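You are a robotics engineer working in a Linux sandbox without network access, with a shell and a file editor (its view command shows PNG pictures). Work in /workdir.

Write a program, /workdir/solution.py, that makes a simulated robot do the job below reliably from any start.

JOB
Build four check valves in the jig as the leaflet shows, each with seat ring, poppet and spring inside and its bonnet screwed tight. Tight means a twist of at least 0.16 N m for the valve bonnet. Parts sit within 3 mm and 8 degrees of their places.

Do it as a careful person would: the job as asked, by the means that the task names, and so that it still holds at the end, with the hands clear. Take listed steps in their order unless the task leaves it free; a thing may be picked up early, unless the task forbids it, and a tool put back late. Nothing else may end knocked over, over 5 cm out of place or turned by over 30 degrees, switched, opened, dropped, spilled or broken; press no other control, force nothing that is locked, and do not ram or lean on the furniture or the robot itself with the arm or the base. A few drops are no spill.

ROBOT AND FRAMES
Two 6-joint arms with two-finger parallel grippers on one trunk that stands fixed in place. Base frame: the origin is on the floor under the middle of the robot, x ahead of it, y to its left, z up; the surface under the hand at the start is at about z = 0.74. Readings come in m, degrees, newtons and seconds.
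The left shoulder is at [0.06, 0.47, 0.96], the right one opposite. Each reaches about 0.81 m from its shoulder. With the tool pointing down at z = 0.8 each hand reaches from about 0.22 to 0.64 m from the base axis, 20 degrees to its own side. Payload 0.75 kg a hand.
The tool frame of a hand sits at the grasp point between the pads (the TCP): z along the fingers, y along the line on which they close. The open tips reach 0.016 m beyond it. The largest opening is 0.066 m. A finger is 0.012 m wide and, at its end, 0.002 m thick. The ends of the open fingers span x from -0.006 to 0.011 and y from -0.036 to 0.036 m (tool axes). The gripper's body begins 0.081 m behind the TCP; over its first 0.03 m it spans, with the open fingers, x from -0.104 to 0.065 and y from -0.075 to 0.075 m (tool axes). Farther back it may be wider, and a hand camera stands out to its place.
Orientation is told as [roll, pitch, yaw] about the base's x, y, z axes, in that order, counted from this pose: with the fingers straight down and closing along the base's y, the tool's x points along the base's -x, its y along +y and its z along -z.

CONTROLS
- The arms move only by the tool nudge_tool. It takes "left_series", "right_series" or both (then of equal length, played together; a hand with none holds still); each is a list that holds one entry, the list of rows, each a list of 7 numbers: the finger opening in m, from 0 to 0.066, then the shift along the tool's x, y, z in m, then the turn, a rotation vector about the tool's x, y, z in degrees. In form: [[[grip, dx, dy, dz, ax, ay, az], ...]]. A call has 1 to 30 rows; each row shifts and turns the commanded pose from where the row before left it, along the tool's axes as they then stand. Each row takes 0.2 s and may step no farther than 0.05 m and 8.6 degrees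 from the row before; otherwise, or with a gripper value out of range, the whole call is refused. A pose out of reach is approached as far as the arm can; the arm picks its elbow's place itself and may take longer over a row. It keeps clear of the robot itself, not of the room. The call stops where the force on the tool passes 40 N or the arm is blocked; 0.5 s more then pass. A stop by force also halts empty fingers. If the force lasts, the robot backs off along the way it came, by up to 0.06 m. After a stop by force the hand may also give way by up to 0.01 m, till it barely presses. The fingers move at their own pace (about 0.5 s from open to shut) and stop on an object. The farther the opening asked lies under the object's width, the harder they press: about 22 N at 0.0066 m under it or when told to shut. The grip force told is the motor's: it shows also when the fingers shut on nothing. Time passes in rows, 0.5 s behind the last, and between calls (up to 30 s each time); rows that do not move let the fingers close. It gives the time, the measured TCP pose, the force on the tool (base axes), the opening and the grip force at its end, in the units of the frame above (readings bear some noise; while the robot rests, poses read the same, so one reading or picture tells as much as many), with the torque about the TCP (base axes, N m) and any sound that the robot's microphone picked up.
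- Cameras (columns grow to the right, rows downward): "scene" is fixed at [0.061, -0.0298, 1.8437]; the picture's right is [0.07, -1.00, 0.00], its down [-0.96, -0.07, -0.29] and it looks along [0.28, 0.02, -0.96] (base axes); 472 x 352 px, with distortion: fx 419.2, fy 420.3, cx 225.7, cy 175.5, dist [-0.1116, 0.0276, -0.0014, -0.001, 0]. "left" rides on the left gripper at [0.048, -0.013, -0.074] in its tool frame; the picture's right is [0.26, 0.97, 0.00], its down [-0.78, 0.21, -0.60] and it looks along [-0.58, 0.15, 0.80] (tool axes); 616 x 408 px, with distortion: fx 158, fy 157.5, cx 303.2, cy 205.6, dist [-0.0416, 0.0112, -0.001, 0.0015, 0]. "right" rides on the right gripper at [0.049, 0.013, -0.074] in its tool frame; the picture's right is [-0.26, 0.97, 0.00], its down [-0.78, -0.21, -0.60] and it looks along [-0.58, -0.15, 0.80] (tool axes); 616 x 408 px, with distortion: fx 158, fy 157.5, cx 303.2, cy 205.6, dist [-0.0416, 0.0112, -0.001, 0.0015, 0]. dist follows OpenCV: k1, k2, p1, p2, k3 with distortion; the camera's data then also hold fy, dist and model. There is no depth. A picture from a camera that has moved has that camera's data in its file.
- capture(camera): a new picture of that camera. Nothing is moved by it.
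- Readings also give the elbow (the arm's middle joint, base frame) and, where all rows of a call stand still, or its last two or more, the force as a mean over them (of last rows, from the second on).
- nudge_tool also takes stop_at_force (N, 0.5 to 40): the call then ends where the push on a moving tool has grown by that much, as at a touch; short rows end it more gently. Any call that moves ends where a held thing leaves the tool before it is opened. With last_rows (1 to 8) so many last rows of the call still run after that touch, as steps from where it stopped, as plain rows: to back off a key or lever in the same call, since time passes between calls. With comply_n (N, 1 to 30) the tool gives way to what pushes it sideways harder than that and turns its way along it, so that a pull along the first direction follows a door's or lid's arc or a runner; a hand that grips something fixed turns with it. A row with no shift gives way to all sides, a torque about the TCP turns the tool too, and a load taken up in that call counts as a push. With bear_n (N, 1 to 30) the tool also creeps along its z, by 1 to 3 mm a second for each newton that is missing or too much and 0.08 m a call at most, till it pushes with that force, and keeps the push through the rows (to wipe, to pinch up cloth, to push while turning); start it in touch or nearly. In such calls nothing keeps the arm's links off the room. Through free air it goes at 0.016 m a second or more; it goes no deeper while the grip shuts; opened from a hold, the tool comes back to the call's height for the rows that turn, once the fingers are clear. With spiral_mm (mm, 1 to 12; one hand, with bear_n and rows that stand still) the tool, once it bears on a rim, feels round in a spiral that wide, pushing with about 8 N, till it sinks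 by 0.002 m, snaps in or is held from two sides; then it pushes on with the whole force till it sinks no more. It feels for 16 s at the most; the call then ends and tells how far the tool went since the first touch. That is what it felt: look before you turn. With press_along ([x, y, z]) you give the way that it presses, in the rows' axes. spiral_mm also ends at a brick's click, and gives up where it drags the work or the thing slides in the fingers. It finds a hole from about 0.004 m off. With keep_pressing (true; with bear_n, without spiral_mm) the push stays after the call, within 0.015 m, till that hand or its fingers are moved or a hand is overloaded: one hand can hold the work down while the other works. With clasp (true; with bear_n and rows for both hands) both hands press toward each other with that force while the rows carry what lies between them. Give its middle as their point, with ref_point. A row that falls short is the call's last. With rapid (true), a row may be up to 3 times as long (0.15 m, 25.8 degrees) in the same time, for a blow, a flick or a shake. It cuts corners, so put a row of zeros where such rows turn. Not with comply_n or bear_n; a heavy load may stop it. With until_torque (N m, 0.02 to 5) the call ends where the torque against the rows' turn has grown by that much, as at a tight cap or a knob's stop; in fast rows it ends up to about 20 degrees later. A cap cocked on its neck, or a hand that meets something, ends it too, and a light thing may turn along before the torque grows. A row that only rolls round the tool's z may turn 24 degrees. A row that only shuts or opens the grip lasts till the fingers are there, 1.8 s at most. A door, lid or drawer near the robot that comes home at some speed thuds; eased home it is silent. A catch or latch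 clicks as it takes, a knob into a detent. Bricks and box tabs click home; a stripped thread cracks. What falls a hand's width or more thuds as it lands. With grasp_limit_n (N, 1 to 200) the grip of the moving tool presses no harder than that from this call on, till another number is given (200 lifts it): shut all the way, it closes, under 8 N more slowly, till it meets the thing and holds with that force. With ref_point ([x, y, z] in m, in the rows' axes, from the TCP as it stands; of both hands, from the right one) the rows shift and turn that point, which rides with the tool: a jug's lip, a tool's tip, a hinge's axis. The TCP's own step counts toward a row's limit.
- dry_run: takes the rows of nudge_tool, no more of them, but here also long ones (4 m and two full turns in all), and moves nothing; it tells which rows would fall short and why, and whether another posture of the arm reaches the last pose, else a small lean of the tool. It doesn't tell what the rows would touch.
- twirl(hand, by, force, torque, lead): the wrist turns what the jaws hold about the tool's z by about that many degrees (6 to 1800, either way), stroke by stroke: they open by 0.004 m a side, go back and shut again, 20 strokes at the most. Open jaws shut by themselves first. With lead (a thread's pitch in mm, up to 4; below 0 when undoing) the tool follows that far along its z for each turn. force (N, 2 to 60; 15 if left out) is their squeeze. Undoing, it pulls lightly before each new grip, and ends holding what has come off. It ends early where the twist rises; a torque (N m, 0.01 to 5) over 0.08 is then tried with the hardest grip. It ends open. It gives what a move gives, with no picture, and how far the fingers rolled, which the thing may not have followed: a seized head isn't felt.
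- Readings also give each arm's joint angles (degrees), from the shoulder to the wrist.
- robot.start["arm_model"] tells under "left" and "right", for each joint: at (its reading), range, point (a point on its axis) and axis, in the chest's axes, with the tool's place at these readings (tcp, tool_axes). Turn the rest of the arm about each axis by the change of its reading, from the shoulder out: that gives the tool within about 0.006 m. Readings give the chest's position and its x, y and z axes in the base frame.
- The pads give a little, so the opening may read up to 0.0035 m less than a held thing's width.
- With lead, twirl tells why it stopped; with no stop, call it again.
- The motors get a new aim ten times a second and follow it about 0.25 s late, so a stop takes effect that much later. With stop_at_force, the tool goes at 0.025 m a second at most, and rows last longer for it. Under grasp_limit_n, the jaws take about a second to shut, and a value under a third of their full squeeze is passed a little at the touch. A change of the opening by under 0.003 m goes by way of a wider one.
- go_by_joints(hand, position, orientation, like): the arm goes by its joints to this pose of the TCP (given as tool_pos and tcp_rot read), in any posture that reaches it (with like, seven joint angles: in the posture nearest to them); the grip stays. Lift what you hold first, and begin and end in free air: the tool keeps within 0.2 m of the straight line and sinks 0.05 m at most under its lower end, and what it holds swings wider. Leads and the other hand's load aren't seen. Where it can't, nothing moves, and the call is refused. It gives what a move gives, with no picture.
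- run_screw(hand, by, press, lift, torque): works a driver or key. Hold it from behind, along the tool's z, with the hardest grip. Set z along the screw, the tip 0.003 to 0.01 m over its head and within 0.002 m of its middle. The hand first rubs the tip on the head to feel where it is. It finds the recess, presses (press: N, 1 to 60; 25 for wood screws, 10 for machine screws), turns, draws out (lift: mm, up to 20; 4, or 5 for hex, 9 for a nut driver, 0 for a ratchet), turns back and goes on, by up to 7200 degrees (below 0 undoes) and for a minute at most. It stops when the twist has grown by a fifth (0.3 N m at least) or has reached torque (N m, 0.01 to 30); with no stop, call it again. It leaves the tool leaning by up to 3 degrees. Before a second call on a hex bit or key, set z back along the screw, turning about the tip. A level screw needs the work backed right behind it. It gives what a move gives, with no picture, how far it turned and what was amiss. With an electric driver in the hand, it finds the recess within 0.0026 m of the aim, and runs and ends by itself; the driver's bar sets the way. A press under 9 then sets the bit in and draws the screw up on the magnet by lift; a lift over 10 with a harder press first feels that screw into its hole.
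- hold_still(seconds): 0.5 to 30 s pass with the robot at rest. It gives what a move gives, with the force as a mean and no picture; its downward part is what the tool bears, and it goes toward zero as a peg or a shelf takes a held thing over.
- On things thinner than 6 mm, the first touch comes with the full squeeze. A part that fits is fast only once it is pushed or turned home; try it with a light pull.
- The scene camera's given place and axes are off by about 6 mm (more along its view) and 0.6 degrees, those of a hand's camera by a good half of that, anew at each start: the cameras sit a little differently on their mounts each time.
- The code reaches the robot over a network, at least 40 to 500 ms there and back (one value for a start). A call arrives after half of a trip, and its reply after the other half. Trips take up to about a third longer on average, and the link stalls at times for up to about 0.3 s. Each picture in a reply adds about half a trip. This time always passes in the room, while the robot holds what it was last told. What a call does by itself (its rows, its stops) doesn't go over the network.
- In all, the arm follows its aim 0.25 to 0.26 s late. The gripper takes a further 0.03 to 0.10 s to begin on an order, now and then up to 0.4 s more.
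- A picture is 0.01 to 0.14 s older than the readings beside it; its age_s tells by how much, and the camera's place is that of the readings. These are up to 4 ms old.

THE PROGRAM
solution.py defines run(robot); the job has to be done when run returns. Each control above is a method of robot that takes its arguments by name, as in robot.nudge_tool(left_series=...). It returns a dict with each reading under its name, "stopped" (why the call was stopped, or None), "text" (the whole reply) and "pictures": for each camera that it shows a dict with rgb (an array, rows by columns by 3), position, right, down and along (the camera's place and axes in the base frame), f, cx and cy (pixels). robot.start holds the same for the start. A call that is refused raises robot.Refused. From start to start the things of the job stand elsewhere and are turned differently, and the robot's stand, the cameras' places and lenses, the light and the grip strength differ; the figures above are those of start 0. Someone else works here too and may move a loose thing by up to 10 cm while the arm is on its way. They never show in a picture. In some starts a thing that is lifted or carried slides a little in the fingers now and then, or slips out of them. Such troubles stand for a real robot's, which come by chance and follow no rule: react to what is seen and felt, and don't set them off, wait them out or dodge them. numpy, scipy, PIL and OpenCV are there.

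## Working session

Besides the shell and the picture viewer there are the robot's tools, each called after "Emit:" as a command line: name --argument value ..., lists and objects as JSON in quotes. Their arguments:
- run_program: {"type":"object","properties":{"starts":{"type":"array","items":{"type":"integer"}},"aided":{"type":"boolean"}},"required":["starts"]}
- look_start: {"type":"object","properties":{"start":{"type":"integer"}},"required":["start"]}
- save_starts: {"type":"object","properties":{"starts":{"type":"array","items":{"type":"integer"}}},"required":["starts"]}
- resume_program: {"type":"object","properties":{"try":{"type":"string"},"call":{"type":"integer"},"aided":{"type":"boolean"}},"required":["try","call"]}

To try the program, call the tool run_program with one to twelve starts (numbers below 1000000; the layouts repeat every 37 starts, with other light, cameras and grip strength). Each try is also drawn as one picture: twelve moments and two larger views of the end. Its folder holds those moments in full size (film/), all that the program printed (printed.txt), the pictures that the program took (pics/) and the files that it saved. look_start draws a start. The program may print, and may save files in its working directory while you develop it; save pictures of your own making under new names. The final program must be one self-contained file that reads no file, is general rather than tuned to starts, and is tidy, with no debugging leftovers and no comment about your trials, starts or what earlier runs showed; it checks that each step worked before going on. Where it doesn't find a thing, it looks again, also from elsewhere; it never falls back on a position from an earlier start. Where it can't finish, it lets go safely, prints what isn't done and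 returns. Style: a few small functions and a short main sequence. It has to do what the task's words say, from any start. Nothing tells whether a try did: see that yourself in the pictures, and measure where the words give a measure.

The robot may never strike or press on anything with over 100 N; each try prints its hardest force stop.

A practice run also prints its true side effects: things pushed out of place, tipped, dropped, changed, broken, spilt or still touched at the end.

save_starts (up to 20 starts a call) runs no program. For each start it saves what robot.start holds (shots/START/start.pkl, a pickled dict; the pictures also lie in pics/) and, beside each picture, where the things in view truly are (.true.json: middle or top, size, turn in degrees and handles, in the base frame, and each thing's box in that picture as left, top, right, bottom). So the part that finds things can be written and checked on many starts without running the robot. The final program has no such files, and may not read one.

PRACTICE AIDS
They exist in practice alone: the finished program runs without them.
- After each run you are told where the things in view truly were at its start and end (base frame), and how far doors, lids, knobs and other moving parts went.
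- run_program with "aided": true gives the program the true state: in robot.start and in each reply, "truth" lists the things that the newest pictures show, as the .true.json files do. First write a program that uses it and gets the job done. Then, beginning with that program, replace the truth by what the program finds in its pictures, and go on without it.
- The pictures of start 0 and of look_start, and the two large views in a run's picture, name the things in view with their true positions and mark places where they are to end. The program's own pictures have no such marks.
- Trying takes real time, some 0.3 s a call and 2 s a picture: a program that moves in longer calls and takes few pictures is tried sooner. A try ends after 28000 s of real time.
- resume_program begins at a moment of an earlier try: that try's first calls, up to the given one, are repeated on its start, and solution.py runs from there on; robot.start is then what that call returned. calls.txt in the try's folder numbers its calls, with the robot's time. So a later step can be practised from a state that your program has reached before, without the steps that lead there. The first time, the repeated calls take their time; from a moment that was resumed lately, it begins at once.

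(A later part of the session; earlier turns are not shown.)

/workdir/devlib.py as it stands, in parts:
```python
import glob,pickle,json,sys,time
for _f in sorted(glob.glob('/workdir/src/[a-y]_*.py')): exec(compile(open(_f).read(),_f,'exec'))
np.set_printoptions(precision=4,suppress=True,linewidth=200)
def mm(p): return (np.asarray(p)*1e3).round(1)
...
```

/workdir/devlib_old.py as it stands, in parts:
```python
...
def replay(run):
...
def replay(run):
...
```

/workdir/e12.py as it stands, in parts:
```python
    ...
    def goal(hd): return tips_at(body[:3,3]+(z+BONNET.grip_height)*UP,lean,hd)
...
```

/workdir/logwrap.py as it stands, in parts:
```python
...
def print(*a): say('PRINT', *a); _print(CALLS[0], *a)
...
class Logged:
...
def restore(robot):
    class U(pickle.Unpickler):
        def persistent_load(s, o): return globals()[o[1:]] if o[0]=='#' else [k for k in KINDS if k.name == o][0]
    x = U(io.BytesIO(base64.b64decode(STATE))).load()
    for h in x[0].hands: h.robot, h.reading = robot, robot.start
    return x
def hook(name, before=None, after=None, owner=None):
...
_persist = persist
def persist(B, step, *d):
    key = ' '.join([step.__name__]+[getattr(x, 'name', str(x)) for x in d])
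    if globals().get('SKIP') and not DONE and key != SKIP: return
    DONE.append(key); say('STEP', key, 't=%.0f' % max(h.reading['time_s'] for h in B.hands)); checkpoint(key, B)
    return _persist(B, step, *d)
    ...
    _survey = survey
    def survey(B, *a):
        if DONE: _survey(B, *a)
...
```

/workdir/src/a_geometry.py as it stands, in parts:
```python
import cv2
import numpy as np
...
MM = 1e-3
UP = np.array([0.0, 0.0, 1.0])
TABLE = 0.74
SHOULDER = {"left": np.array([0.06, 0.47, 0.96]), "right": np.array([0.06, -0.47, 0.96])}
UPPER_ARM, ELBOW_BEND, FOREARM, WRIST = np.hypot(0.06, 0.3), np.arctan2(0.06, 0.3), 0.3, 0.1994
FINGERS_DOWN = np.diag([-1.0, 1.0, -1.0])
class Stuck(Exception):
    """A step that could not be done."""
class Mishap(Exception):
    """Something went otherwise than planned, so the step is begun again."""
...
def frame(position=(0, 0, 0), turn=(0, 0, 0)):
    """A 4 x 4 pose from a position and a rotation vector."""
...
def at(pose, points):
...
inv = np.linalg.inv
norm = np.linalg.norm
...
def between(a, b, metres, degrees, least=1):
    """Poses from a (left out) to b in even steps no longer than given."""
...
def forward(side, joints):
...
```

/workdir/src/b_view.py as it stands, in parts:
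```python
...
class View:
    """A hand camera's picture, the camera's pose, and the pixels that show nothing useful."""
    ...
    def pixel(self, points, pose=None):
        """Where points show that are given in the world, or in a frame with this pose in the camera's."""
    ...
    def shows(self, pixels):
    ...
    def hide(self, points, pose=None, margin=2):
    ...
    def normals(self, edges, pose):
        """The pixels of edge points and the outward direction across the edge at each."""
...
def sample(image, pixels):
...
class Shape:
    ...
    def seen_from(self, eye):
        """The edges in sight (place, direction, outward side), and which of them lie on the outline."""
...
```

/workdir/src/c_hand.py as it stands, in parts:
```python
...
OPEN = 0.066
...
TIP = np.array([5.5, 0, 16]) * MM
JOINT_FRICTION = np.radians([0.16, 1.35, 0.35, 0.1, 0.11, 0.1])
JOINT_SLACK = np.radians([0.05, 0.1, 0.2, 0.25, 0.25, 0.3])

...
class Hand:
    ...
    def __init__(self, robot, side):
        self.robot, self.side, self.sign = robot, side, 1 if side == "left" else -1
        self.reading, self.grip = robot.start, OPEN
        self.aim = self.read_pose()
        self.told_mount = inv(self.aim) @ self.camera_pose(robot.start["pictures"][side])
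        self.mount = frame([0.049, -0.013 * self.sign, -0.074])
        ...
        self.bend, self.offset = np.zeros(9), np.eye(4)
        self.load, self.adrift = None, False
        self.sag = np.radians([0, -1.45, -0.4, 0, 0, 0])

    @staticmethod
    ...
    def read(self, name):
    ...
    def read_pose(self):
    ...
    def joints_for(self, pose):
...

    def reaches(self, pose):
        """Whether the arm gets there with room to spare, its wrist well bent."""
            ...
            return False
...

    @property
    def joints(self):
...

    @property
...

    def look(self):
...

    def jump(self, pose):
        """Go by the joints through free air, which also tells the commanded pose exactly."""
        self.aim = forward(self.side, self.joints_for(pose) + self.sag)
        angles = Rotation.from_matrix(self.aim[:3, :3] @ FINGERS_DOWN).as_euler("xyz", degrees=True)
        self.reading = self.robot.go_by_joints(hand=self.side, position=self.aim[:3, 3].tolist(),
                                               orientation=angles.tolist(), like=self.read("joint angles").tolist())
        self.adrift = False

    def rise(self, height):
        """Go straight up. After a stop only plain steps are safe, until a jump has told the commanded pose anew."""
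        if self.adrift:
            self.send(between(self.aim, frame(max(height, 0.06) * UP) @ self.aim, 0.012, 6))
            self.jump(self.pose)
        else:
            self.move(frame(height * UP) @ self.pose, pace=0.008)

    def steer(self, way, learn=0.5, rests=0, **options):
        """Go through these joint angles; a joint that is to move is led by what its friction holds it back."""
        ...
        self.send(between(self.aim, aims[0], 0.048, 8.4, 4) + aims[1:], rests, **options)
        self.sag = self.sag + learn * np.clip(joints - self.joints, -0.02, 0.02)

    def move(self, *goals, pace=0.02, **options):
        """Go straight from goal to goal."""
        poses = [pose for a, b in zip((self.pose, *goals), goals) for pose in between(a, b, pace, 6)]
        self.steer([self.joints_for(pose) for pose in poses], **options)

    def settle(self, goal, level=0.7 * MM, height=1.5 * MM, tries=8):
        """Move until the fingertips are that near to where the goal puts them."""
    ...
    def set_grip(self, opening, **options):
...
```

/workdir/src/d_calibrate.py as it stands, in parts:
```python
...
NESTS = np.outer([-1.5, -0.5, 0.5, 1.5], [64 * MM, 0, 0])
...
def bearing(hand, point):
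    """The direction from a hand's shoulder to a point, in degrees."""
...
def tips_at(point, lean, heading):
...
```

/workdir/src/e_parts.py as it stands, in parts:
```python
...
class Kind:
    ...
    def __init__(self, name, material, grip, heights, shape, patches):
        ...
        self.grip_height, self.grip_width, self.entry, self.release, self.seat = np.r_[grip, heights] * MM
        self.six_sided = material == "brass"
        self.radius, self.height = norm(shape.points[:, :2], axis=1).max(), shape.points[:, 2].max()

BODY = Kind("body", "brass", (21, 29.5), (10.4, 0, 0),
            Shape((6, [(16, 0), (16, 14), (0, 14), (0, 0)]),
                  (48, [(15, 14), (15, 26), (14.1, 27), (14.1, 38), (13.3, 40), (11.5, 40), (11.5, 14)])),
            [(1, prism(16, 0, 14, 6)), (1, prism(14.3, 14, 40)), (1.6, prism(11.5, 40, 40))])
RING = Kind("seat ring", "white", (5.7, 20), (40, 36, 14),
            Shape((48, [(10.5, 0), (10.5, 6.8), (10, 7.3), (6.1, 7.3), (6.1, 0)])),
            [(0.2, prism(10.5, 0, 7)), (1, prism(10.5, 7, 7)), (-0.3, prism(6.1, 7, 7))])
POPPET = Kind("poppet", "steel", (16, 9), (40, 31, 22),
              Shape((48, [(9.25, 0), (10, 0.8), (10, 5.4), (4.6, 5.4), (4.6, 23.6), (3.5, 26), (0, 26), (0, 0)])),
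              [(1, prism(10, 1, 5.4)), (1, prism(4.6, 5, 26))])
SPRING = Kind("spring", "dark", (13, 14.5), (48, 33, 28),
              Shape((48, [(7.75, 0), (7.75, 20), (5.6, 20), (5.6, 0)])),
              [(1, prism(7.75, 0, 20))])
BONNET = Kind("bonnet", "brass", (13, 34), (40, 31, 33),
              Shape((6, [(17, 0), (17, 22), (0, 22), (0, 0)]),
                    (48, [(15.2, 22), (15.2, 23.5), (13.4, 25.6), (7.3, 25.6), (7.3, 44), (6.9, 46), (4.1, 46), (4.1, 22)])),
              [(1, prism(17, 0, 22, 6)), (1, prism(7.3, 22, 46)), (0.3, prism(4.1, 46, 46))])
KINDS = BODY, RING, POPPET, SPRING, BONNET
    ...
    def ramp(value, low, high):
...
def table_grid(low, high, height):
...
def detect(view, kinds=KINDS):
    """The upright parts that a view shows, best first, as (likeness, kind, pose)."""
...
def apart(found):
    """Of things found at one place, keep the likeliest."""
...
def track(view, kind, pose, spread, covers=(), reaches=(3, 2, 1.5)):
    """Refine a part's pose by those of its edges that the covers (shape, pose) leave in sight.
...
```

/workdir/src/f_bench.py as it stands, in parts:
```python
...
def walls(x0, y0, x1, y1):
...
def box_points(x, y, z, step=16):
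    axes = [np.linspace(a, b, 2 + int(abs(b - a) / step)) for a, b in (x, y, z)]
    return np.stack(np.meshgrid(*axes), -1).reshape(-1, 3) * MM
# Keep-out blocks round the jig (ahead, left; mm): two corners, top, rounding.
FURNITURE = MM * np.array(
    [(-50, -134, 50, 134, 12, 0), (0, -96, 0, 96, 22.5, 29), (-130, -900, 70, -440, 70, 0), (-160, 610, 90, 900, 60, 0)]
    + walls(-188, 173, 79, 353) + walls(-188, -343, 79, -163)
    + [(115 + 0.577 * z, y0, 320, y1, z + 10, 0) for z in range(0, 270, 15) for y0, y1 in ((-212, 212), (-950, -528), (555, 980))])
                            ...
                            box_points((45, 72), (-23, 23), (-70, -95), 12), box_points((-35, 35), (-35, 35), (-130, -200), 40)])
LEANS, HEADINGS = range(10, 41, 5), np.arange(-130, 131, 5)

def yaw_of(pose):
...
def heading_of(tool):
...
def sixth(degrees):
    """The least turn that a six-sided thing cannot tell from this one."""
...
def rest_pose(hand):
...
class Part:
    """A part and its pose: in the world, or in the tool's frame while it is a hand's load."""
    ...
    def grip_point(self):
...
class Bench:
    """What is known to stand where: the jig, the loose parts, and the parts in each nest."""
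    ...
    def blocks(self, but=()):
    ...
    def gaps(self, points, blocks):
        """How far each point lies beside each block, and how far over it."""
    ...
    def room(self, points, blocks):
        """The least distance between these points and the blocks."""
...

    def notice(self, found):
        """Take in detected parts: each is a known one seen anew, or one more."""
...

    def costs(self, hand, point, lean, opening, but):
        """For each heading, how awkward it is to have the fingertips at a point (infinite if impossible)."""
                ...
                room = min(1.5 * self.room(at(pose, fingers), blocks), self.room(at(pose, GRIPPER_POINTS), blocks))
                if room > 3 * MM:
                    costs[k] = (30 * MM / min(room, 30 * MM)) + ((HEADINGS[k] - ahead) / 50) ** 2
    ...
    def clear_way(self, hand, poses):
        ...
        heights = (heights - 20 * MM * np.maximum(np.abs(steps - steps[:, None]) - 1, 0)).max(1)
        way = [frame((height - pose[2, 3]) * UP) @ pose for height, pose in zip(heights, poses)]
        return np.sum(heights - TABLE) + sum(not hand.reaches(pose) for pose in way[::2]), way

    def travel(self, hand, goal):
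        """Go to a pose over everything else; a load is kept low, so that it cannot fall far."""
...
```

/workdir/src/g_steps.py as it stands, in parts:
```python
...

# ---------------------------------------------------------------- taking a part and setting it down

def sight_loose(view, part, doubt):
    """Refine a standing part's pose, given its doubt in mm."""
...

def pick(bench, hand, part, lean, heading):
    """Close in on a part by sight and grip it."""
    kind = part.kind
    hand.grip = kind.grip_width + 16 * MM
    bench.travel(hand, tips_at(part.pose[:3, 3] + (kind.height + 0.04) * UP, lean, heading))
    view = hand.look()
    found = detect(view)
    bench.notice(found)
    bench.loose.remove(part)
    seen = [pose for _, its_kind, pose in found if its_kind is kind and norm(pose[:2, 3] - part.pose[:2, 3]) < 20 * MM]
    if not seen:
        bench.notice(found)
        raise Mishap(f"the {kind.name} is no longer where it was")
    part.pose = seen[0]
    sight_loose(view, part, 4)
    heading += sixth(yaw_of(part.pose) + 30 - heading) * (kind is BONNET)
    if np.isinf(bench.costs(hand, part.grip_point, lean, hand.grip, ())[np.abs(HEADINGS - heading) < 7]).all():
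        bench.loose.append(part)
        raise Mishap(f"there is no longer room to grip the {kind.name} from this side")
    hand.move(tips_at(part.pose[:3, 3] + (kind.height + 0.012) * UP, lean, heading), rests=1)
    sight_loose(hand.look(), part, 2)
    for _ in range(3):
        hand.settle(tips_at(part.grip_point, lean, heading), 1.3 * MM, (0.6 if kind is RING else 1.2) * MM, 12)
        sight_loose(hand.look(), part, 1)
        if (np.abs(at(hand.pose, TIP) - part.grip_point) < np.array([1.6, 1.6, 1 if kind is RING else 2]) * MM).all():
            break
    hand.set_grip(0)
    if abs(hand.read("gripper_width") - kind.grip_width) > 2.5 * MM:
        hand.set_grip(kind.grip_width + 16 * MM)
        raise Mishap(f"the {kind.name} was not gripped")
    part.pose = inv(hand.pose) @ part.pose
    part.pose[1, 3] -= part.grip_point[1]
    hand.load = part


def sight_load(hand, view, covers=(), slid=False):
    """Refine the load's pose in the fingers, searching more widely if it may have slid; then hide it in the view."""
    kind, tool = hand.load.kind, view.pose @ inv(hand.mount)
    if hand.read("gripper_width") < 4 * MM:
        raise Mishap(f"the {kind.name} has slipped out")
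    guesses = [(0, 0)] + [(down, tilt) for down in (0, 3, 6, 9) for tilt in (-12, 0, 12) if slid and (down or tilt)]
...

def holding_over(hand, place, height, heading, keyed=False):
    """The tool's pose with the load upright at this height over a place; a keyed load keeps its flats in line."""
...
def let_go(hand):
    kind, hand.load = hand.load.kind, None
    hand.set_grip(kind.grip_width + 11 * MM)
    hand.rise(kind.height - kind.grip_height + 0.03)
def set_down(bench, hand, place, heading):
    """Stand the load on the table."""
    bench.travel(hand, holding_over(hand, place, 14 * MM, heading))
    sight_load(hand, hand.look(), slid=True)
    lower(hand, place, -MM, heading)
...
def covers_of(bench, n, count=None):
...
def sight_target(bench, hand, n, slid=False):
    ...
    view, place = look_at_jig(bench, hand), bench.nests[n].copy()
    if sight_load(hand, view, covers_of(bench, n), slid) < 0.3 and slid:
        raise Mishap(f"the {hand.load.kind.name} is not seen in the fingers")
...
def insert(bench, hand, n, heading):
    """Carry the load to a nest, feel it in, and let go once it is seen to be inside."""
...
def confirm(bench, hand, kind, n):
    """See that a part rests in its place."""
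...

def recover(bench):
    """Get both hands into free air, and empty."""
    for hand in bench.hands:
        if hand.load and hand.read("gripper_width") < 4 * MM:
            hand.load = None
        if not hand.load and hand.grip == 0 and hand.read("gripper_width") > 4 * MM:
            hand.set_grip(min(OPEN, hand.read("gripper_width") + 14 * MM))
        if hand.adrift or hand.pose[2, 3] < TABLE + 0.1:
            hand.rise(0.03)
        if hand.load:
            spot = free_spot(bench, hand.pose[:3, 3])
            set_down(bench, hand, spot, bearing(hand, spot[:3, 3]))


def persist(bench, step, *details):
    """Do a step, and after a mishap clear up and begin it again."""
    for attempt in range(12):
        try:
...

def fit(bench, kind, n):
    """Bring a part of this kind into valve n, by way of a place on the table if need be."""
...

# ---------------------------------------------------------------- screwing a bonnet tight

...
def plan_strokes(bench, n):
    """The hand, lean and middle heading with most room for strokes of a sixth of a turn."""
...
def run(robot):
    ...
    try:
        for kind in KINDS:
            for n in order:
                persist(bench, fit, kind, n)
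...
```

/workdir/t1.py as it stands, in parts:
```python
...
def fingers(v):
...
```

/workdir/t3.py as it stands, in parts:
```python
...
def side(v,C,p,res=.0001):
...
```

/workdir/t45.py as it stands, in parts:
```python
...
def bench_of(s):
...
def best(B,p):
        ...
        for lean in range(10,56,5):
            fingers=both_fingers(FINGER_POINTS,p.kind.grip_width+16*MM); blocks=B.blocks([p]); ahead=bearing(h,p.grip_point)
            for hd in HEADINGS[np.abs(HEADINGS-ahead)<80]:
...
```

View /workdir/v/a.png

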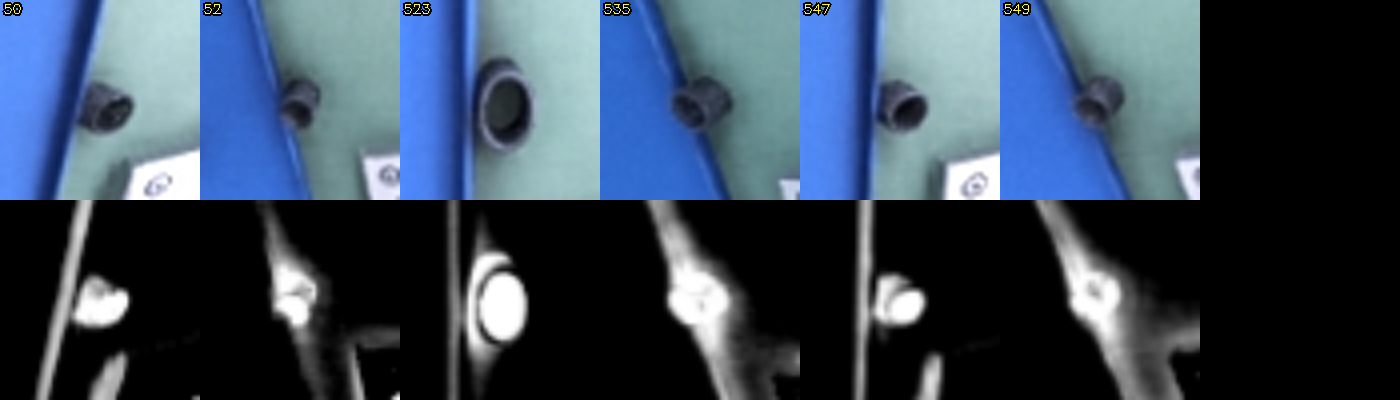

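```bash
cd /workdir; cat > t47.py <<'E'
# cache survey views with the true parts
import devlib_old as D, pickle, numpy as np, cv2
out=[]
for s in range(1,13):
    V=[v for v in D.replay(f'runs/010_start{s}')]
    for v in V:
        if v.tag and v.tag[0]=='survey':
            out.append(dict(s=s,rgb=v.rgb.astype(np.uint8),pose=v.pose,focal=v.focal,centre=v.centre,lens=v.lens,hidden=v.hidden,jig=v.jig,truth=v.truth))
pickle.dump(out,open('sv12.pkl','wb')); print(len(out))
E
python t47.py; cat > t48.py <<'E'
from devlib import *
import devlib
LAY=pickle.load(open('lay12.pkl','rb')); NM={'valve body':BODY,'seat ring':RING,'poppet':POPPET,'valve spring':SPRING,'valve bonnet':BONNET}
def sviews():
    for d in pickle.load(open('sv12.pkl','rb')):
        v=View.__new__(View); v.__dict__.update(d); v.rgb=v.rgb.astype(np.float32); yield v
m0=materials
def variant(lo,hi,a,b):
    def m(view):
        M=m0(view); r,g,bb=np.moveaxis(view.rgb+1,2,0)
        table=(g>1.12*r)&(g>.95*bb)&(bb>.9*r)&(g>50)&(view.hidden==0); green=np.median(view.rgb[table],0) if table.sum()>500 else np.float32([115,150,150])
        r,g,bb=np.moveaxis((view.rgb+1)/green,2,0); ramp=lambda v,l,h: np.clip((v-l)/(h-l),0,1)
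        M['dark']=ramp(np.maximum(r*.8,bb),a,b)*ramp((r-g)/(r+g),lo,hi); return M
    return m
if __name__=='__main__':
  for name,m in (('now',m0),('hue 0..0.06',variant(0,.06,.85,.45)),('hue, lighter',variant(0,.06,.95,.6)),('hue -.03...05 lighter',variant(-.03,.05,.95,.6))):
    devlib.materials=m; good={}; bad=[]; each=[]
    for v in sviews():
        jig,T=LAY[v.s]; B=Bench([],jig)
        for like,k,p in detect(v,[SPRING]):
            if B.room(p[None,:3,3],np.r_[FURNITURE[:4],FURNITURE[12:]])<4*MM: continue
            t=min(T,key=lambda t:norm(t['centre'][:2]-p[:2,3]))
            if norm(t['centre'][:2]-p[:2,3])<.025 and t['name']=='valve spring': key=v.s,tuple(t['centre']); good[key]=max(good.get(key,0),like); each.append(like)
            else: bad.append((round(like,2),v.s,*mm(p[:2,3]).round().tolist()))
    print(name,len(good),len(each),np.sort(list(good.values()))[:8].round(2),np.percentile(each,[10,50]).round(2),len(bad),sorted(bad)[::-1][:5])
E
time python t48.py
```

```text
120
now 47 120 [0.7  0.72 0.78 0.8  0.87 0.87 0.88 0.89] [0.79 0.9 ] 8 [(0.8, 11, 304.0, 115.0), (0.77, 9, 586.0, 151.0), (0.75, 2, 320.0, 120.0), (0.74, 7, 311.0, 146.0), (0.74, 5, 464.0, 108.0)]
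hue 0..0.06 12 13 [0.73 0.73 0.74 0.74 0.75 0.75 0.76 0.76] [0.73 0.76] 5 [(0.8, 11, 304.0, 115.0), (0.75, 2, 320.0, 120.0), (0.74, 5, 459.0, 131.0), (0.72, 6, 311.0, 372.0), (0.7, 1, 586.0, 279.0)]
hue, lighter 18 22 [0.71 0.73 0.73 0.74 0.74 0.74 0.75 0.76] [0.72 0.76] 5 [(0.83, 11, 304.0, 115.0), (0.78, 4, 473.0, -7.0), (0.74, 2, 320.0, 120.0), (0.72, 10, 323.0, 430.0), (0.71, 5, 459.0, 131.0)]
hue -.03...05 lighter 42 64 [0.7  0.72 0.73 0.73 0.74 0.75 0.75 0.76] [0.73 0.79] 4 [(0.83, 11, 304.0, 115.0), (0.76, 4, 473.0, -7.0), (0.74, 2, 320.0, 120.0), (0.72, 10, 323.0, 430.0)]
real	0m30.765s
user	0m28.296s
sys	0m2.829s
```

```bash
cd /workdir; cat > ed.py <<'E'
def sub(f,a,b,n=1):
    f='/workdir/src/'+f if not f.startswith('/') else f
    s=open(f).read(); assert a in s,(f,a); open(f,'w').write(s.replace(a,b,n))
def cut(f,a,b,new):
    """replace from the start of a up to (not including) b"""
    f='/workdir/src/'+f if not f.startswith('/') else f
    s=open(f).read(); i=s.index(a); j=s.index(b,i) if b else len(s); open(f,'w').write(s[:i]+new+s[j:])
E
python - <<'E'
from ed import *
f='c_hand.py'
sub(f,'JOINT_SLACK =','JOINT_SAG = np.radians([0, -1.45, -0.4, 0, 0, 0])\nJOINT_SLACK =')
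sub(f,'''        self.sag = np.radians([0, -1.45, -0.4, 0, 0, 0])
''','''        self.sag, self.posture = JOINT_SAG, self.read("joint angles").tolist()
''')
cut(f,'    def reaches(','    @property','''    def reaches(self, pose, spare=1.0):
        """Whether the arm gets there with its elbow and wrist well bent; plans keep some room to spare."""
        if norm(pose[:3, 3] - WRIST * pose[:3, 2] - SHOULDER[self.side] - self.bend[6:]) > 0.596 - 0.008 * spare:
            return False
        joints = np.degrees(self.joints_for(pose))
        return (joints[1] < 68.5 - 2 * spare and abs(joints[3]) < 120 - 25 * spare
                and 8 + 7 * spare < joints[4] < 112 - 12 * spare and abs(joints[5]) < 165 - 10 * spare)

''')
cut(f,'    def jump(','    def rise(','''    def jump(self, pose):
        """Go by the joints through free air, which also tells the commanded pose exactly."""
        self.sag, self.adrift = JOINT_SAG, False
        self.aim = forward(self.side, self.joints_for(pose) + self.sag)
        angles = Rotation.from_matrix(self.aim[:3, :3] @ FINGERS_DOWN).as_euler("xyz", degrees=True)
        try:
            self.reading = self.robot.go_by_joints(hand=self.side, position=self.aim[:3, 3].tolist(),
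                                                   orientation=angles.tolist(), like=self.posture)
        except self.robot.Refused:
            self.aim = forward(self.side, self.joints + self.sag)

''')
sub(f,'''            self.move(frame(height * UP) @ self.pose, pace=0.008)
''','''            self.steer([self.joints_for(pose) for pose in between(self.pose, frame(height * UP) @ self.pose, 0.008, 6)])
''')
sub(f,'''        self.sag = self.sag + learn * np.clip(joints - self.joints, -0.02, 0.02)
''','''        if np.abs(joints - self.joints).max() > np.radians(12):
            self.aim, self.adrift = self.read_pose(), True
            raise Mishap(f"the {self.side} arm did not get where it was sent")
        self.sag = JOINT_SAG + np.clip(self.sag - JOINT_SAG + learn * np.clip(joints - self.joints, -0.02, 0.02), -0.03, 0.03)
''')
sub(f,'''        """Go straight from goal to goal."""
''','''        """Go straight from goal to goal."""
        if not all(self.reaches(goal, 0) for goal in goals):
            raise Mishap(f"the way is out of the {self.side} arm's reach")
''')
f='e_parts.py'
open('/workdir/src/'+f,'a').write('''

def best_shifted(view, kind, pose, shifts):
    """Of a pose shifted in these ways, the one whose edges fall on the strongest steps of colour."""
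    seen = inv(view.pose) @ pose
    edges, outline = kind.shape.seen_from(inv(seen)[:3, 3])
    edges = edges[outline | (kind is not SPRING)]
    across, pixels = view.normals(edges, seen)[1], view.pixel(at(pose, edges[:, :3]) + shifts[:, None])
    steps = norm(sample(view.rgb, pixels + 0.7 * across) - sample(view.rgb, pixels - 0.7 * across), axis=2)
    score = np.sum(np.minimum(steps / 50, 1) * view.shows(pixels), 1) / (view.shows(pixels).sum(1) + 5)
    return frame(shifts[np.argmax(score - 12 * norm(shifts, axis=1))]) @ pose
''')
f='f_bench.py'
cut(f,'FURNITURE = ','FINGER_POINTS','''FIXTURES = MM * np.array(
    [(-50, -134, 50, 134, 12, 0), (0, -96, 0, 96, 22.5, 29), (-130, -900, 70, -443, 66, 0), (-160, 610, 90, 900, 60, 0)]
    + [(115 + 0.577 * z, y0, 320, y1, z + 10, 0) for z in range(0, 270, 15) for y0, y1 in ((-212, 212), (-950, -528), (555, 980))])
FURNITURE = np.vstack([FIXTURES, MM * np.array(walls(-188, 173, 79, 353) + walls(-188, -343, 79, -163))])
''')
sub(f,'range(10, 41, 5)','range(10, 46, 5)')
cut(f,'    def notice(','    def costs(','''    def of_kind(self, kind):
        return [part for part in self.loose if part.kind is kind]

    def missing(self, kind):
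        """How many parts of a kind are not known to be anywhere."""
        return len(NESTS) - sum(part.kind is kind for part in self.parts)

    def notice(self, found):
        """Take in the detected parts that are new; doubtful ones only while their kind is short."""
        for likeness, kind, pose in found:
            if (likeness > (0.72 if self.missing(kind) > 0 else 0.84) and self.room(pose[None, :3, 3], FIXTURES) > 2 * MM
                    and all(norm(part.pose[:2, 3] - pose[:2, 3]) > 20 * MM for part in self.loose)):
                self.loose.append(Part(kind, pose))

''')
sub(f,'''                if room > 3 * MM:''','''                if room > 0.7 * MM:''')
sub(f,'''sum(not hand.reaches(pose) for pose in way[::2]), way''','''10 * sum(not hand.reaches(pose, 0.2) for pose in way[1:]), way[1:]''')
sub(f,'''        way = [frame((height - pose[2, 3]) * UP) @ pose for height, pose in zip(heights, poses)]
''','''        way = [poses[0]] + [frame((height - pose[2, 3]) * UP) @ pose for height, pose in zip(heights, poses)]
''')
f='g_steps.py'
cut(f,'def survey(','# ---------------------------------------------------------------- taking','''def survey(bench):
    """Look over the whole bench with both hands and list the loose parts anew; look from elsewhere if some are short."""
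    found = []
    for ahead, aside in ((0, 0), (-0.05, 0.09), (0.02, -0.07)):
        for hand in bench.hands:
            bench.travel(hand, rest_pose(hand))
            hand.grip = 0
            for x, y, lean, heading in ((0.33, 0.36, 8, 0), (0.33, 0.1, 8, -10), (0.48, 0.1, 25, -20), (0.47, 0.36, 15, 0), (0.6, 0.36, 24, 0)):
                hand.move(tips_at([x + ahead, (y + aside) * hand.sign, 0.94], lean, heading * hand.sign), rests=1, pace=0.03)
                found += detect(hand.look())
        bench.loose = []
        bench.notice(apart(found))
        if all(bench.missing(kind) <= 0 for kind in KINDS):
            return


def search(bench, hand, point):
    """Look from close by for a part that has come to lie near a point, and then everywhere."""
    hand.grip = 0
    for ahead, aside in ((0, 0), (-0.07, 0.05), (-0.04, -0.08), (0.05, 0)):
        spot = np.array([np.clip(point[0] + ahead, 0.28, bench.jig[0, 3] + 0.08), point[1] + aside, TABLE + 0.14])
        poses = [pose for pose in (tips_at(spot, lean, bearing(hand, spot)) for lean in LEANS) if hand.reaches(pose)]
        if poses and any(bench.missing(kind) > 0 for kind in KINDS):
            bench.travel(hand, poses[0])
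            bench.notice(detect(hand.look()))
    if any(bench.missing(kind) > 0 for kind in KINDS):
        survey(bench)


def free_spot(bench, hand, lean):
    """A roomy place on the table where this hand can stand a part, as near as may be to the front of the jig."""
    spots = table_grid((0.29, -0.4), (bench.jig[0, 3] + 0.04, 0.4), TABLE)[::8, ::8].reshape(-1, 3)
    room = bench.gaps(spots, bench.blocks())[0].min(1)
    for k in np.argsort(0.15 * norm(spots - [0.38, 0, TABLE], axis=1) - np.minimum(room, 0.045)):
        if hand.reaches(tips_at(spots[k] + 0.01 * UP, lean, bearing(hand, spots[k])), 1.5):
            break
    return frame(spots[k])


def plan(bench, parts, n=None):
    """The least awkward way to bring one of these parts to nest n, or else to a free spot.

    Gives hand, part, lean, the heading to take it, the place and the heading to put it; or None."""
    options = []
    for hand, lean in itertools.product(bench.hands, LEANS):
        put = None
        for part in parts:
            kind = part.kind
            take = bench.costs(hand, part.grip_point, lean, kind.opening, [part])
            if np.isfinite(take).any() and put is None:
                place = free_spot(bench, hand, lean) if n is None else bench.nests[n] @ frame(kind.release * UP)
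                put = bench.costs(hand, at(place, kind.grip_height * UP), lean, kind.opening, () if n is None else bench.valves[n])
            if put is not None:
                cost = take[:, None] + put + lean / (7 if kind is RING else 15) + np.abs(HEADINGS[:, None] - HEADINGS) / 200
                if kind is BODY and n is not None:
                    cost[np.abs(sixth(HEADINGS[:, None] - yaw_of(part.pose) - HEADINGS + yaw_of(place))) > 2.5] = np.inf
                if kind is BONNET:
                    cost[np.abs(sixth(HEADINGS - yaw_of(part.pose) + 30)) > 2.5] = np.inf
                i, j = np.unravel_index(cost.argmin(), cost.shape)
                options.append((cost[i, j], hand, part, lean, HEADINGS[i], place, HEADINGS[j]))
    cost, *best = min(options, key=first, default=[np.inf])
    return best if np.isfinite(cost) else None


''')
cut(f,'def pick(','def holding_over(','''def pick(bench, hand, part, lean, heading):
    """Close in on a part by sight, grip it, and see how it sits in the fingers."""
    kind, hand.grip = part.kind, part.kind.opening
    bench.travel(hand, tips_at(part.pose[:3, 3] + (kind.height + 0.04) * UP, lean, heading))
    view = hand.look()
    found = detect(view)
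    bench.loose.remove(part)
    bench.notice([row for row in found if norm(row[2][:2, 3] - part.pose[:2, 3]) > 20 * MM and row[0] > 0.84 or row[1] is not kind])
    part.pose = next((pose for _, its_kind, pose in found if its_kind is kind and norm(pose[:2, 3] - part.pose[:2, 3]) < 20 * MM), part.pose)
    sight_loose(view, part, 4)
    heading += sixth(yaw_of(part.pose) + 30 - heading) * (kind is BONNET)
    if np.isinf(bench.costs(hand, part.grip_point, lean, hand.grip - 4 * MM, ())[np.abs(HEADINGS - heading) < 7]).all():
        bench.loose.append(part)
        raise Mishap(f"there is no longer room to grip the {kind.name} from this side")
    hand.move(tips_at(part.pose[:3, 3] + (kind.height + 0.012) * UP, lean, heading), rests=1)
    sight_loose(hand.look(), part, 2)
    for _ in range(3):
        hand.settle(tips_at(part.grip_point, lean, heading), 1.3 * MM, (0.6 if kind is RING else 1.2) * MM, 10)
        sight_loose(hand.look(), part, 1)
        if (np.abs(at(hand.pose, TIP) - part.grip_point) < np.array([1.6, 1.6, 1 if kind is RING else 2]) * MM).all():
            break
    hand.set_grip(0)
    if abs(hand.read("gripper_width") - kind.grip_width) > 2.5 * MM:
        raise Mishap(f"the {kind.name} was not gripped")
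    hand.load, hand.origin = Part(kind, inv(hand.pose) @ part.pose), (frame(part.pose[:3, 3]), heading)
    hand.load.pose[1, 3] -= hand.load.grip_point[1]
    sight_load(hand, hand.look(), shifts=((-3.5, 3.5), (-1, 1), (0, 0)))


def sight_load(hand, view, covers=(), shifts=((0, 0),) * 3):
    """Refine the load's pose, trying shifts within these bounds (mm out, aside and up); then hide it in the view."""
    kind, tool = hand.load.kind, view.pose @ inv(hand.mount)
    if hand.read("gripper_width") < 4 * MM:
        raise Mishap(f"the {kind.name} has slipped out")
    shifts = at(frame(turn=np.radians(heading_of(tool)) * UP), box_points(*shifts, 0.4))
    pose = best_shifted(view, kind, tool @ hand.load.pose, shifts)
    pose, share = track(view, kind, pose, [0.7, 0.7, 0.7, 2, 2, 3 * kind.six_sided], covers)
    hand.load.pose = inv(tool) @ pose
    view.hide(at(pose, kind.shape.points))
    return share


''')
sub(f,'''sight_load(hand, hand.look(), slid=True)''','''sight_load(hand, hand.look(), shifts=SLIDES)''')
sub(f,'''def sight_loose(''','''SLIDES = (0, 0), (0, 0), (-10, 1)


def sight_loose(''')
sub(f,'''covers_of(bench, n), slid) < 0.3 and slid''','''covers_of(bench, n), SLIDES if slid else ((0, 0),) * 3) < 0.3 and slid''')
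sub(f,'hand.set_grip(kind.grip_width + 11 * MM)','hand.set_grip(kind.opening)')
cut(f,'def recover(','def persist(','''def recover(bench):
    """Get the hands into free air and empty, and find whatever has gone astray."""
    for hand in bench.hands:
        width = hand.read("gripper_width")
        if width < 4 * MM:
            hand.load = None
        elif hand.grip == 0 and not hand.load:
            hand.set_grip(min(OPEN, width + 14 * MM))
        if hand.adrift or hand.pose[2, 3] < TABLE + 0.1:
            hand.rise(0.03)
        if hand.load:
            set_down(bench, hand, *hand.origin)
    hand = min(bench.hands, key=lambda hand: hand.pose[2, 3])
    search(bench, hand, at(hand.pose, TIP))


''')
cut(f,'def fit(','# ---------------------------------------------------------------- screwing','''def move_aside(bench, parts):
    """Stand one of these parts on a free spot. False if there is no way to."""
    way = plan(bench, parts)
    if way:
        hand, part, lean, take, place, put = way
        pick(bench, hand, part, lean, take)
        set_down(bench, hand, place, put)
    return bool(way)


def clear_behind_jig(bench):
    """Fetch the parts from between the jig and the leaflet, where built valves would bar the way."""
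    for _ in range(8):
        behind = [part for part in bench.loose if (np.abs(at(inv(bench.station), part.pose[:3, 3])[:2] - (0.1, 0)) < (0.06, 0.135)).all()]
        if not any(move_aside(bench, [part]) for part in behind):
            return


def fit(bench, kind, n):
    """Bring a part of this kind into valve n, by way of a free spot if no one hand reaches both."""
    for turn in range(1, 6):
        way = plan(bench, bench.of_kind(kind), n)
        if way:
            hand, part, lean, take, _, put = way
            pick(bench, hand, part, lean, take)
            insert(bench, hand, n, put)
            return confirm(bench, hand, kind, n)
        if turn == 3 or not move_aside(bench, bench.of_kind(kind)):
            survey(bench)
    raise Stuck(f"no {kind.name} is to be found within reach")


''')
sub(f,'''    try:
        for kind in KINDS:''','''    try:
        persist(bench, clear_behind_jig)
        for kind in KINDS:''')
sub('e_parts.py','''        self.six_sided = material == "brass"
''','''        self.six_sided, self.opening = material == "brass", self.grip_width + 14 * MM
''')
sub('a_geometry.py','import cv2','import itertools\n\nimport cv2')
sub('c_hand.py','self.load, self.adrift = None, False','self.load, self.origin, self.adrift = None, None, False')
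sub('f_bench.py','2 + int(abs(b - a) / step))','1 + int(np.ceil(abs(b - a) / step)))')
sub('/workdir/logwrap.py','''h.robot, h.reading = robot, robot.start
''','''h.robot, h.reading = robot, robot.start; h.__dict__.setdefault('posture', [50, 15, 0, 80, 0, 84, 50])
''')
E
cat > t49.py <<'E'
from t45 import *
# offline: all planning and routes of whole jobs, with perfect motion
class H2(Hand):
    pose=property(lambda s:s._p)
    def move(s,*goals,**k):
        if not all(s.reaches(g,0) for g in goals): print('   UNREACHABLE',s.side,[(mm(g[:3,3]),np.degrees(s.joints_for(g)).round()) for g in goals if not s.reaches(g,0)][:1],'load' if s.load else '')
        s._p=goals[-1]; s.top=max(getattr(s,'top',0),*[(g@s.load.pose)[2,3] for g in goals]) if s.load else 0
def carry(B,way,n):
    h,p,lean,a,place,b=way; k=p.kind; h.grip=k.opening; B.travel(h,tips_at(p.pose[:3,3]+(k.height+.04)*UP,lean,a)); h._p=tips_at(p.grip_point,lean,a); B.loose.remove(p)
    h.load=Part(k,inv(h._p)@p.pose); h.grip=0; t=time.time()
    B.travel(h,holding_over(h,place if n is None else B.nests[n],.014+(0 if n is None else k.entry),b,k is BODY and n is not None)); new=h._p@h.load.pose; top=h.top; h.load=None; h._p=frame(.04*UP)@h._p
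    (B.loose if n is None else B.valves[n]).append(Part(k,frame(place[:3,3],np.radians(yaw_of(new))*UP) if n is None else B.nests[n]@frame(k.seat*UP)))
    return '%s%s%d%s(%d)'%(k.name[:2],h.side[0],lean,'' if n is not None else '>%s'%mm(place[:2,3]).round(),(top-TABLE)*1e3)
for s in map(int,sys.argv[1:]):
    B=bench_of(s); t=time.time(); out=[]; rng=np.random.default_rng(s)
    for h in B.hands: h.__class__=H2; h._p=rest_pose(h)
    for k in KINDS:
        while B.missing(k)<0: B.loose.remove(B.of_kind(k)[0])
        while B.missing(k)>0:
            p=np.r_[rng.uniform(.28,.66),rng.uniform(-.05,.47) if k.six_sided else rng.uniform(-.4,.1),TABLE]
            if B.gaps(p[None],B.blocks())[0].min()>.03: B.loose.append(Part(k,frame(p,rng.uniform(0,1)*UP)))
    for p in [p for p in B.loose if (np.abs(at(inv(B.station),p.pose[:3,3])[:2]-(.1,0))<(.06,.135)).all()]:
        w=plan(B,[p]); out.append(carry(B,w,None) if w else 'NOCLEAR')
    for k in KINDS:
        for n in np.argsort([abs(x[1,3]) for x in B.nests]):
            for turn in range(3):
                w=plan(B,B.of_kind(k),n)
                if w: out.append(carry(B,w,n)); break
                w=plan(B,B.of_kind(k))
                if not w: out.append('NOPLAN %s'%[mm(p.pose[:2,3]) for p in B.of_kind(k)]); break
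                out.append(carry(B,w,None))
            if k is BONNET:
                try: r=plan_strokes(B,n); out.append('S%s%d/%d'%(r[0].side[0],r[1],r[2]))
                except Stuck: out.append('NOSCREW')
    print(s,B.jig[:2,3],'%.0f s'%(time.time()-t),' '.join(out),flush=True)
# fixed poses
h=B.hands[0]
print([h.reaches(tips_at([x+a,y+b,.94],lean,hd),.3) for a,b in ((0, 0), (-0.05, 0.09), (0.02, -0.07)) for x,y,lean,hd in ((0.33, 0.36, 8, 0), (0.33, 0.1, 8, -10), (0.48, 0.1, 25, -20), (0.47, 0.36, 15, 0), (0.6, 0.36, 24, 0))],h.reaches(rest_pose(h)))
for s in LAY:
    J=LAY[s][0]; print(s,[[int(h.reaches(tips_at(J[:3,3]+[-back,side*h.sign,height],lean,hd*h.sign),0)) for back,side,height,lean,hd in ((0.05, 0.06, 0.15, 30, -45), (0.02, 0.1, 0.14, 32, -75), (0.04, 0.05, 0.12, 35, -15),(0.15, 0.2, 0.15, 45, -25), (0.06, 0.16, 0.13, 25, -40), (0.03, 0.07, 0.11, 30, -45))] for h in B.hands])
E
(OMP_NUM_THREADS=1 python t49.py 1 4 8 10 > o1.txt 2>&1 &  OMP_NUM_THREADS=1 python t49.py 3 6 9 12 > o2.txt 2>&1; wait); cat o1.txt; head -n -13 o2.txt
```

```text
1 [ 0.5318 -0.0592] 32 s bol30>[434.  16.](33) ser20>[418. -80.](33) bor20(33) bol20(33) bor10(33) bol10>[354.  16.](23) bor10(40) ser20(63) sel20(63) ser10(63) ser10(63) por20(63) pol20(63) por10(63) por30(63) spr20(71) spr35(71) spr10(71) spr20(71) bol35(71) Sr25/45 bol20(71) Sl25/-55 bol10>[386.   0.](23) bor10(71) Sr15/60 bol10>[386.   0.](23) bor10(71) Sr10/60
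4 [ 0.5374 -0.1187] 38 s bor15>[386.   0.](33) ser40>[402. 112.](33) bor25(33) bor10(33) bol10>[386.   0.](23) bor10(33) bol10>[386.   0.](23) bor10(33) ser25(62) ser15(62) ser30(63) ser10(62) por25(62) por15(62) por10(62) por10(62) spr25(71) spr15(71) spr10(71) spr30(71) bol35(71) Sr30/50 bol10>[386.   0.](23) bor15(71) Sr20/55 bol10>[386.   0.](23) bor10(71) Sr10/60 bol20>[386.   0.](23) bor10(71) Sr10/60
8 [ 0.5756 -0.0055] 40 s bol30(33) bor30(33) bol20(33) bol35>[354. -96.](23) bor20(34) sel30(63) ser30(63) ser10>[386.   0.](23) sel20(63) ser20(63) pol30(63) por30(63) por15>[386.   0.](23) pol20(63) por20(63) spr40(71) spr30(71) spr10>[386.   0.](23) spl20(71) spr20(71) bol30(71) Sl35/-40 bol10>[386.   0.](23) bor30(71) Sr35/45 bol20(71) Sl25/-50 bol10>[386.   0.](23) bor20(71) Sr25/50
10 [0.5284 0.0435] 48 s sel30>[434.  16.](33) ser40>[434.  96.](33) bol25(33) bor15(34) bol10(33) bol10(33) sel25(63) ser15(62) sel15(62) ser10>[370.   0.](34) sel10(62) por30(62) por15(62) pol20(63) pol30(62) spl25(71) spr15(71) spr45(71) spr25>[386.   0.](76) spl10(71) bol25(71) Sl30/-50 bol45(71) Sr20/55 bol15(71) Sl20/-55 bol15(71) Sl10/-60
[np.True_, np.True_, np.True_, np.True_, np.True_, np.True_, np.True_, np.True_, np.True_, np.True_, np.True_, np.True_, np.True_, np.True_, np.True_] True
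1 [[1, 1, 1, 1, 1, 1], [1, 1, 1, 1, 1, 1]]
2 [[1, 1, 1, 1, 1, 1], [1, 1, 1, 1, 1, 1]]
3 [[1, 1, 1, 1, 1, 1], [1, 1, 1, 1, 1, 1]]
4 [[1, 1, 0, 1, 1, 1], [1, 1, 1, 0, 1, 1]]
5 [[1, 1, 1, 1, 1, 1], [1, 1, 1, 1, 1, 1]]
6 [[1, 1, 1, 1, 1, 1], [1, 1, 1, 1, 1, 1]]
7 [[1, 1, 1, 1, 1, 1], [1, 1, 1, 1, 1, 1]]
8 [[1, 1, 1, 1, 1, 1], [1, 1, 1, 1, 1, 1]]
9 [[1, 1, 1, 1, 1, 1], [1, 1, 1, 1, 1, 1]]
10 [[1, 1, 1, 1, 1, 1], [1, 1, 1, 1, 1, 1]]
11 [[1, 1, 1, 1, 1, 1], [1, 1, 1, 1, 1, 1]]
12 [[1, 1, 1, 1, 1, 1], [1, 1, 1, 1, 1, 1]]
3 [0.5265 0.0435] 32 s por25>[322. -16.](38) spr45>[450. 128.](33) bol25(33) bor15(33) bol10(33) bol45(33) sel25(63) ser15(63) sel10(63) ser10>[418. -16.](23) sel10(63) pol25(63) por15(63) pol15(63) por10>[386.   0.](23) pol10(63) spl25(71) spr15(71) spl15(71) spl40(71) bol25(71) Sl30/-50 bor35(71) Sr20/55 bol15(71) Sl20/-55 bol10(71) Sl10/-60
6 [0.5273 0.0427] 32 s ser30>[370.  32.](33) spl35>[ 290. -128.](33) bol25(36) bor30(39) bol10(60) bol10(33) sel25(63) ser20(62) sel15(62) sel10(62) pol25(62) por15(62) pol15(62) por10>[386.   0.](23) pol10(62) spr30(71) spr15(71) spr40(71) spr10>[386.   0.](23) spl10(71) bol25(71) Sl30/-50 bor40(102) Sr20/55 bol15(71) Sl20/-55 bol10(71) Sl10/-60
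9 [0.5274 0.0417] 37 s bor40>[434.  96.](33) bol25>[434.  32.](33) bol25(33) bor15(33) bol10(33) bol10(33) sel25(63) ser15(62) sel25(62) ser20>[386. -16.](23) sel10(62) pol25(62) por15(62) pol15(62) por10>[386. -16.](23) pol10(62) spr30(71) spr15(71) spl15(71) spr10>[370.   0.](23) spl10(71) bol25(71) Sl30/-50 bor15(71) Sr20/55 bol15(71) Sl20/-55 bol10(71) Sl10/-60
12 [0.4758 0.0974] 50 s sel10>[306. -16.](33) bol15(33) bol10(33) bol10(33) bol10(33) sel15(62) sel10(62) sel10(62) sel15(62) pol15(62) por30(71) pol30(62) por10>[386. -16.](37) pol10(71) spr20(71) spl10(71) spr45(71) spr25>[386. -16.](23) spl10(71) bol15(71) Sr20/50 bol10(71) Sl10/-65 bol10(71) Sl10/-65 bol10(71) Sl10/-60
```

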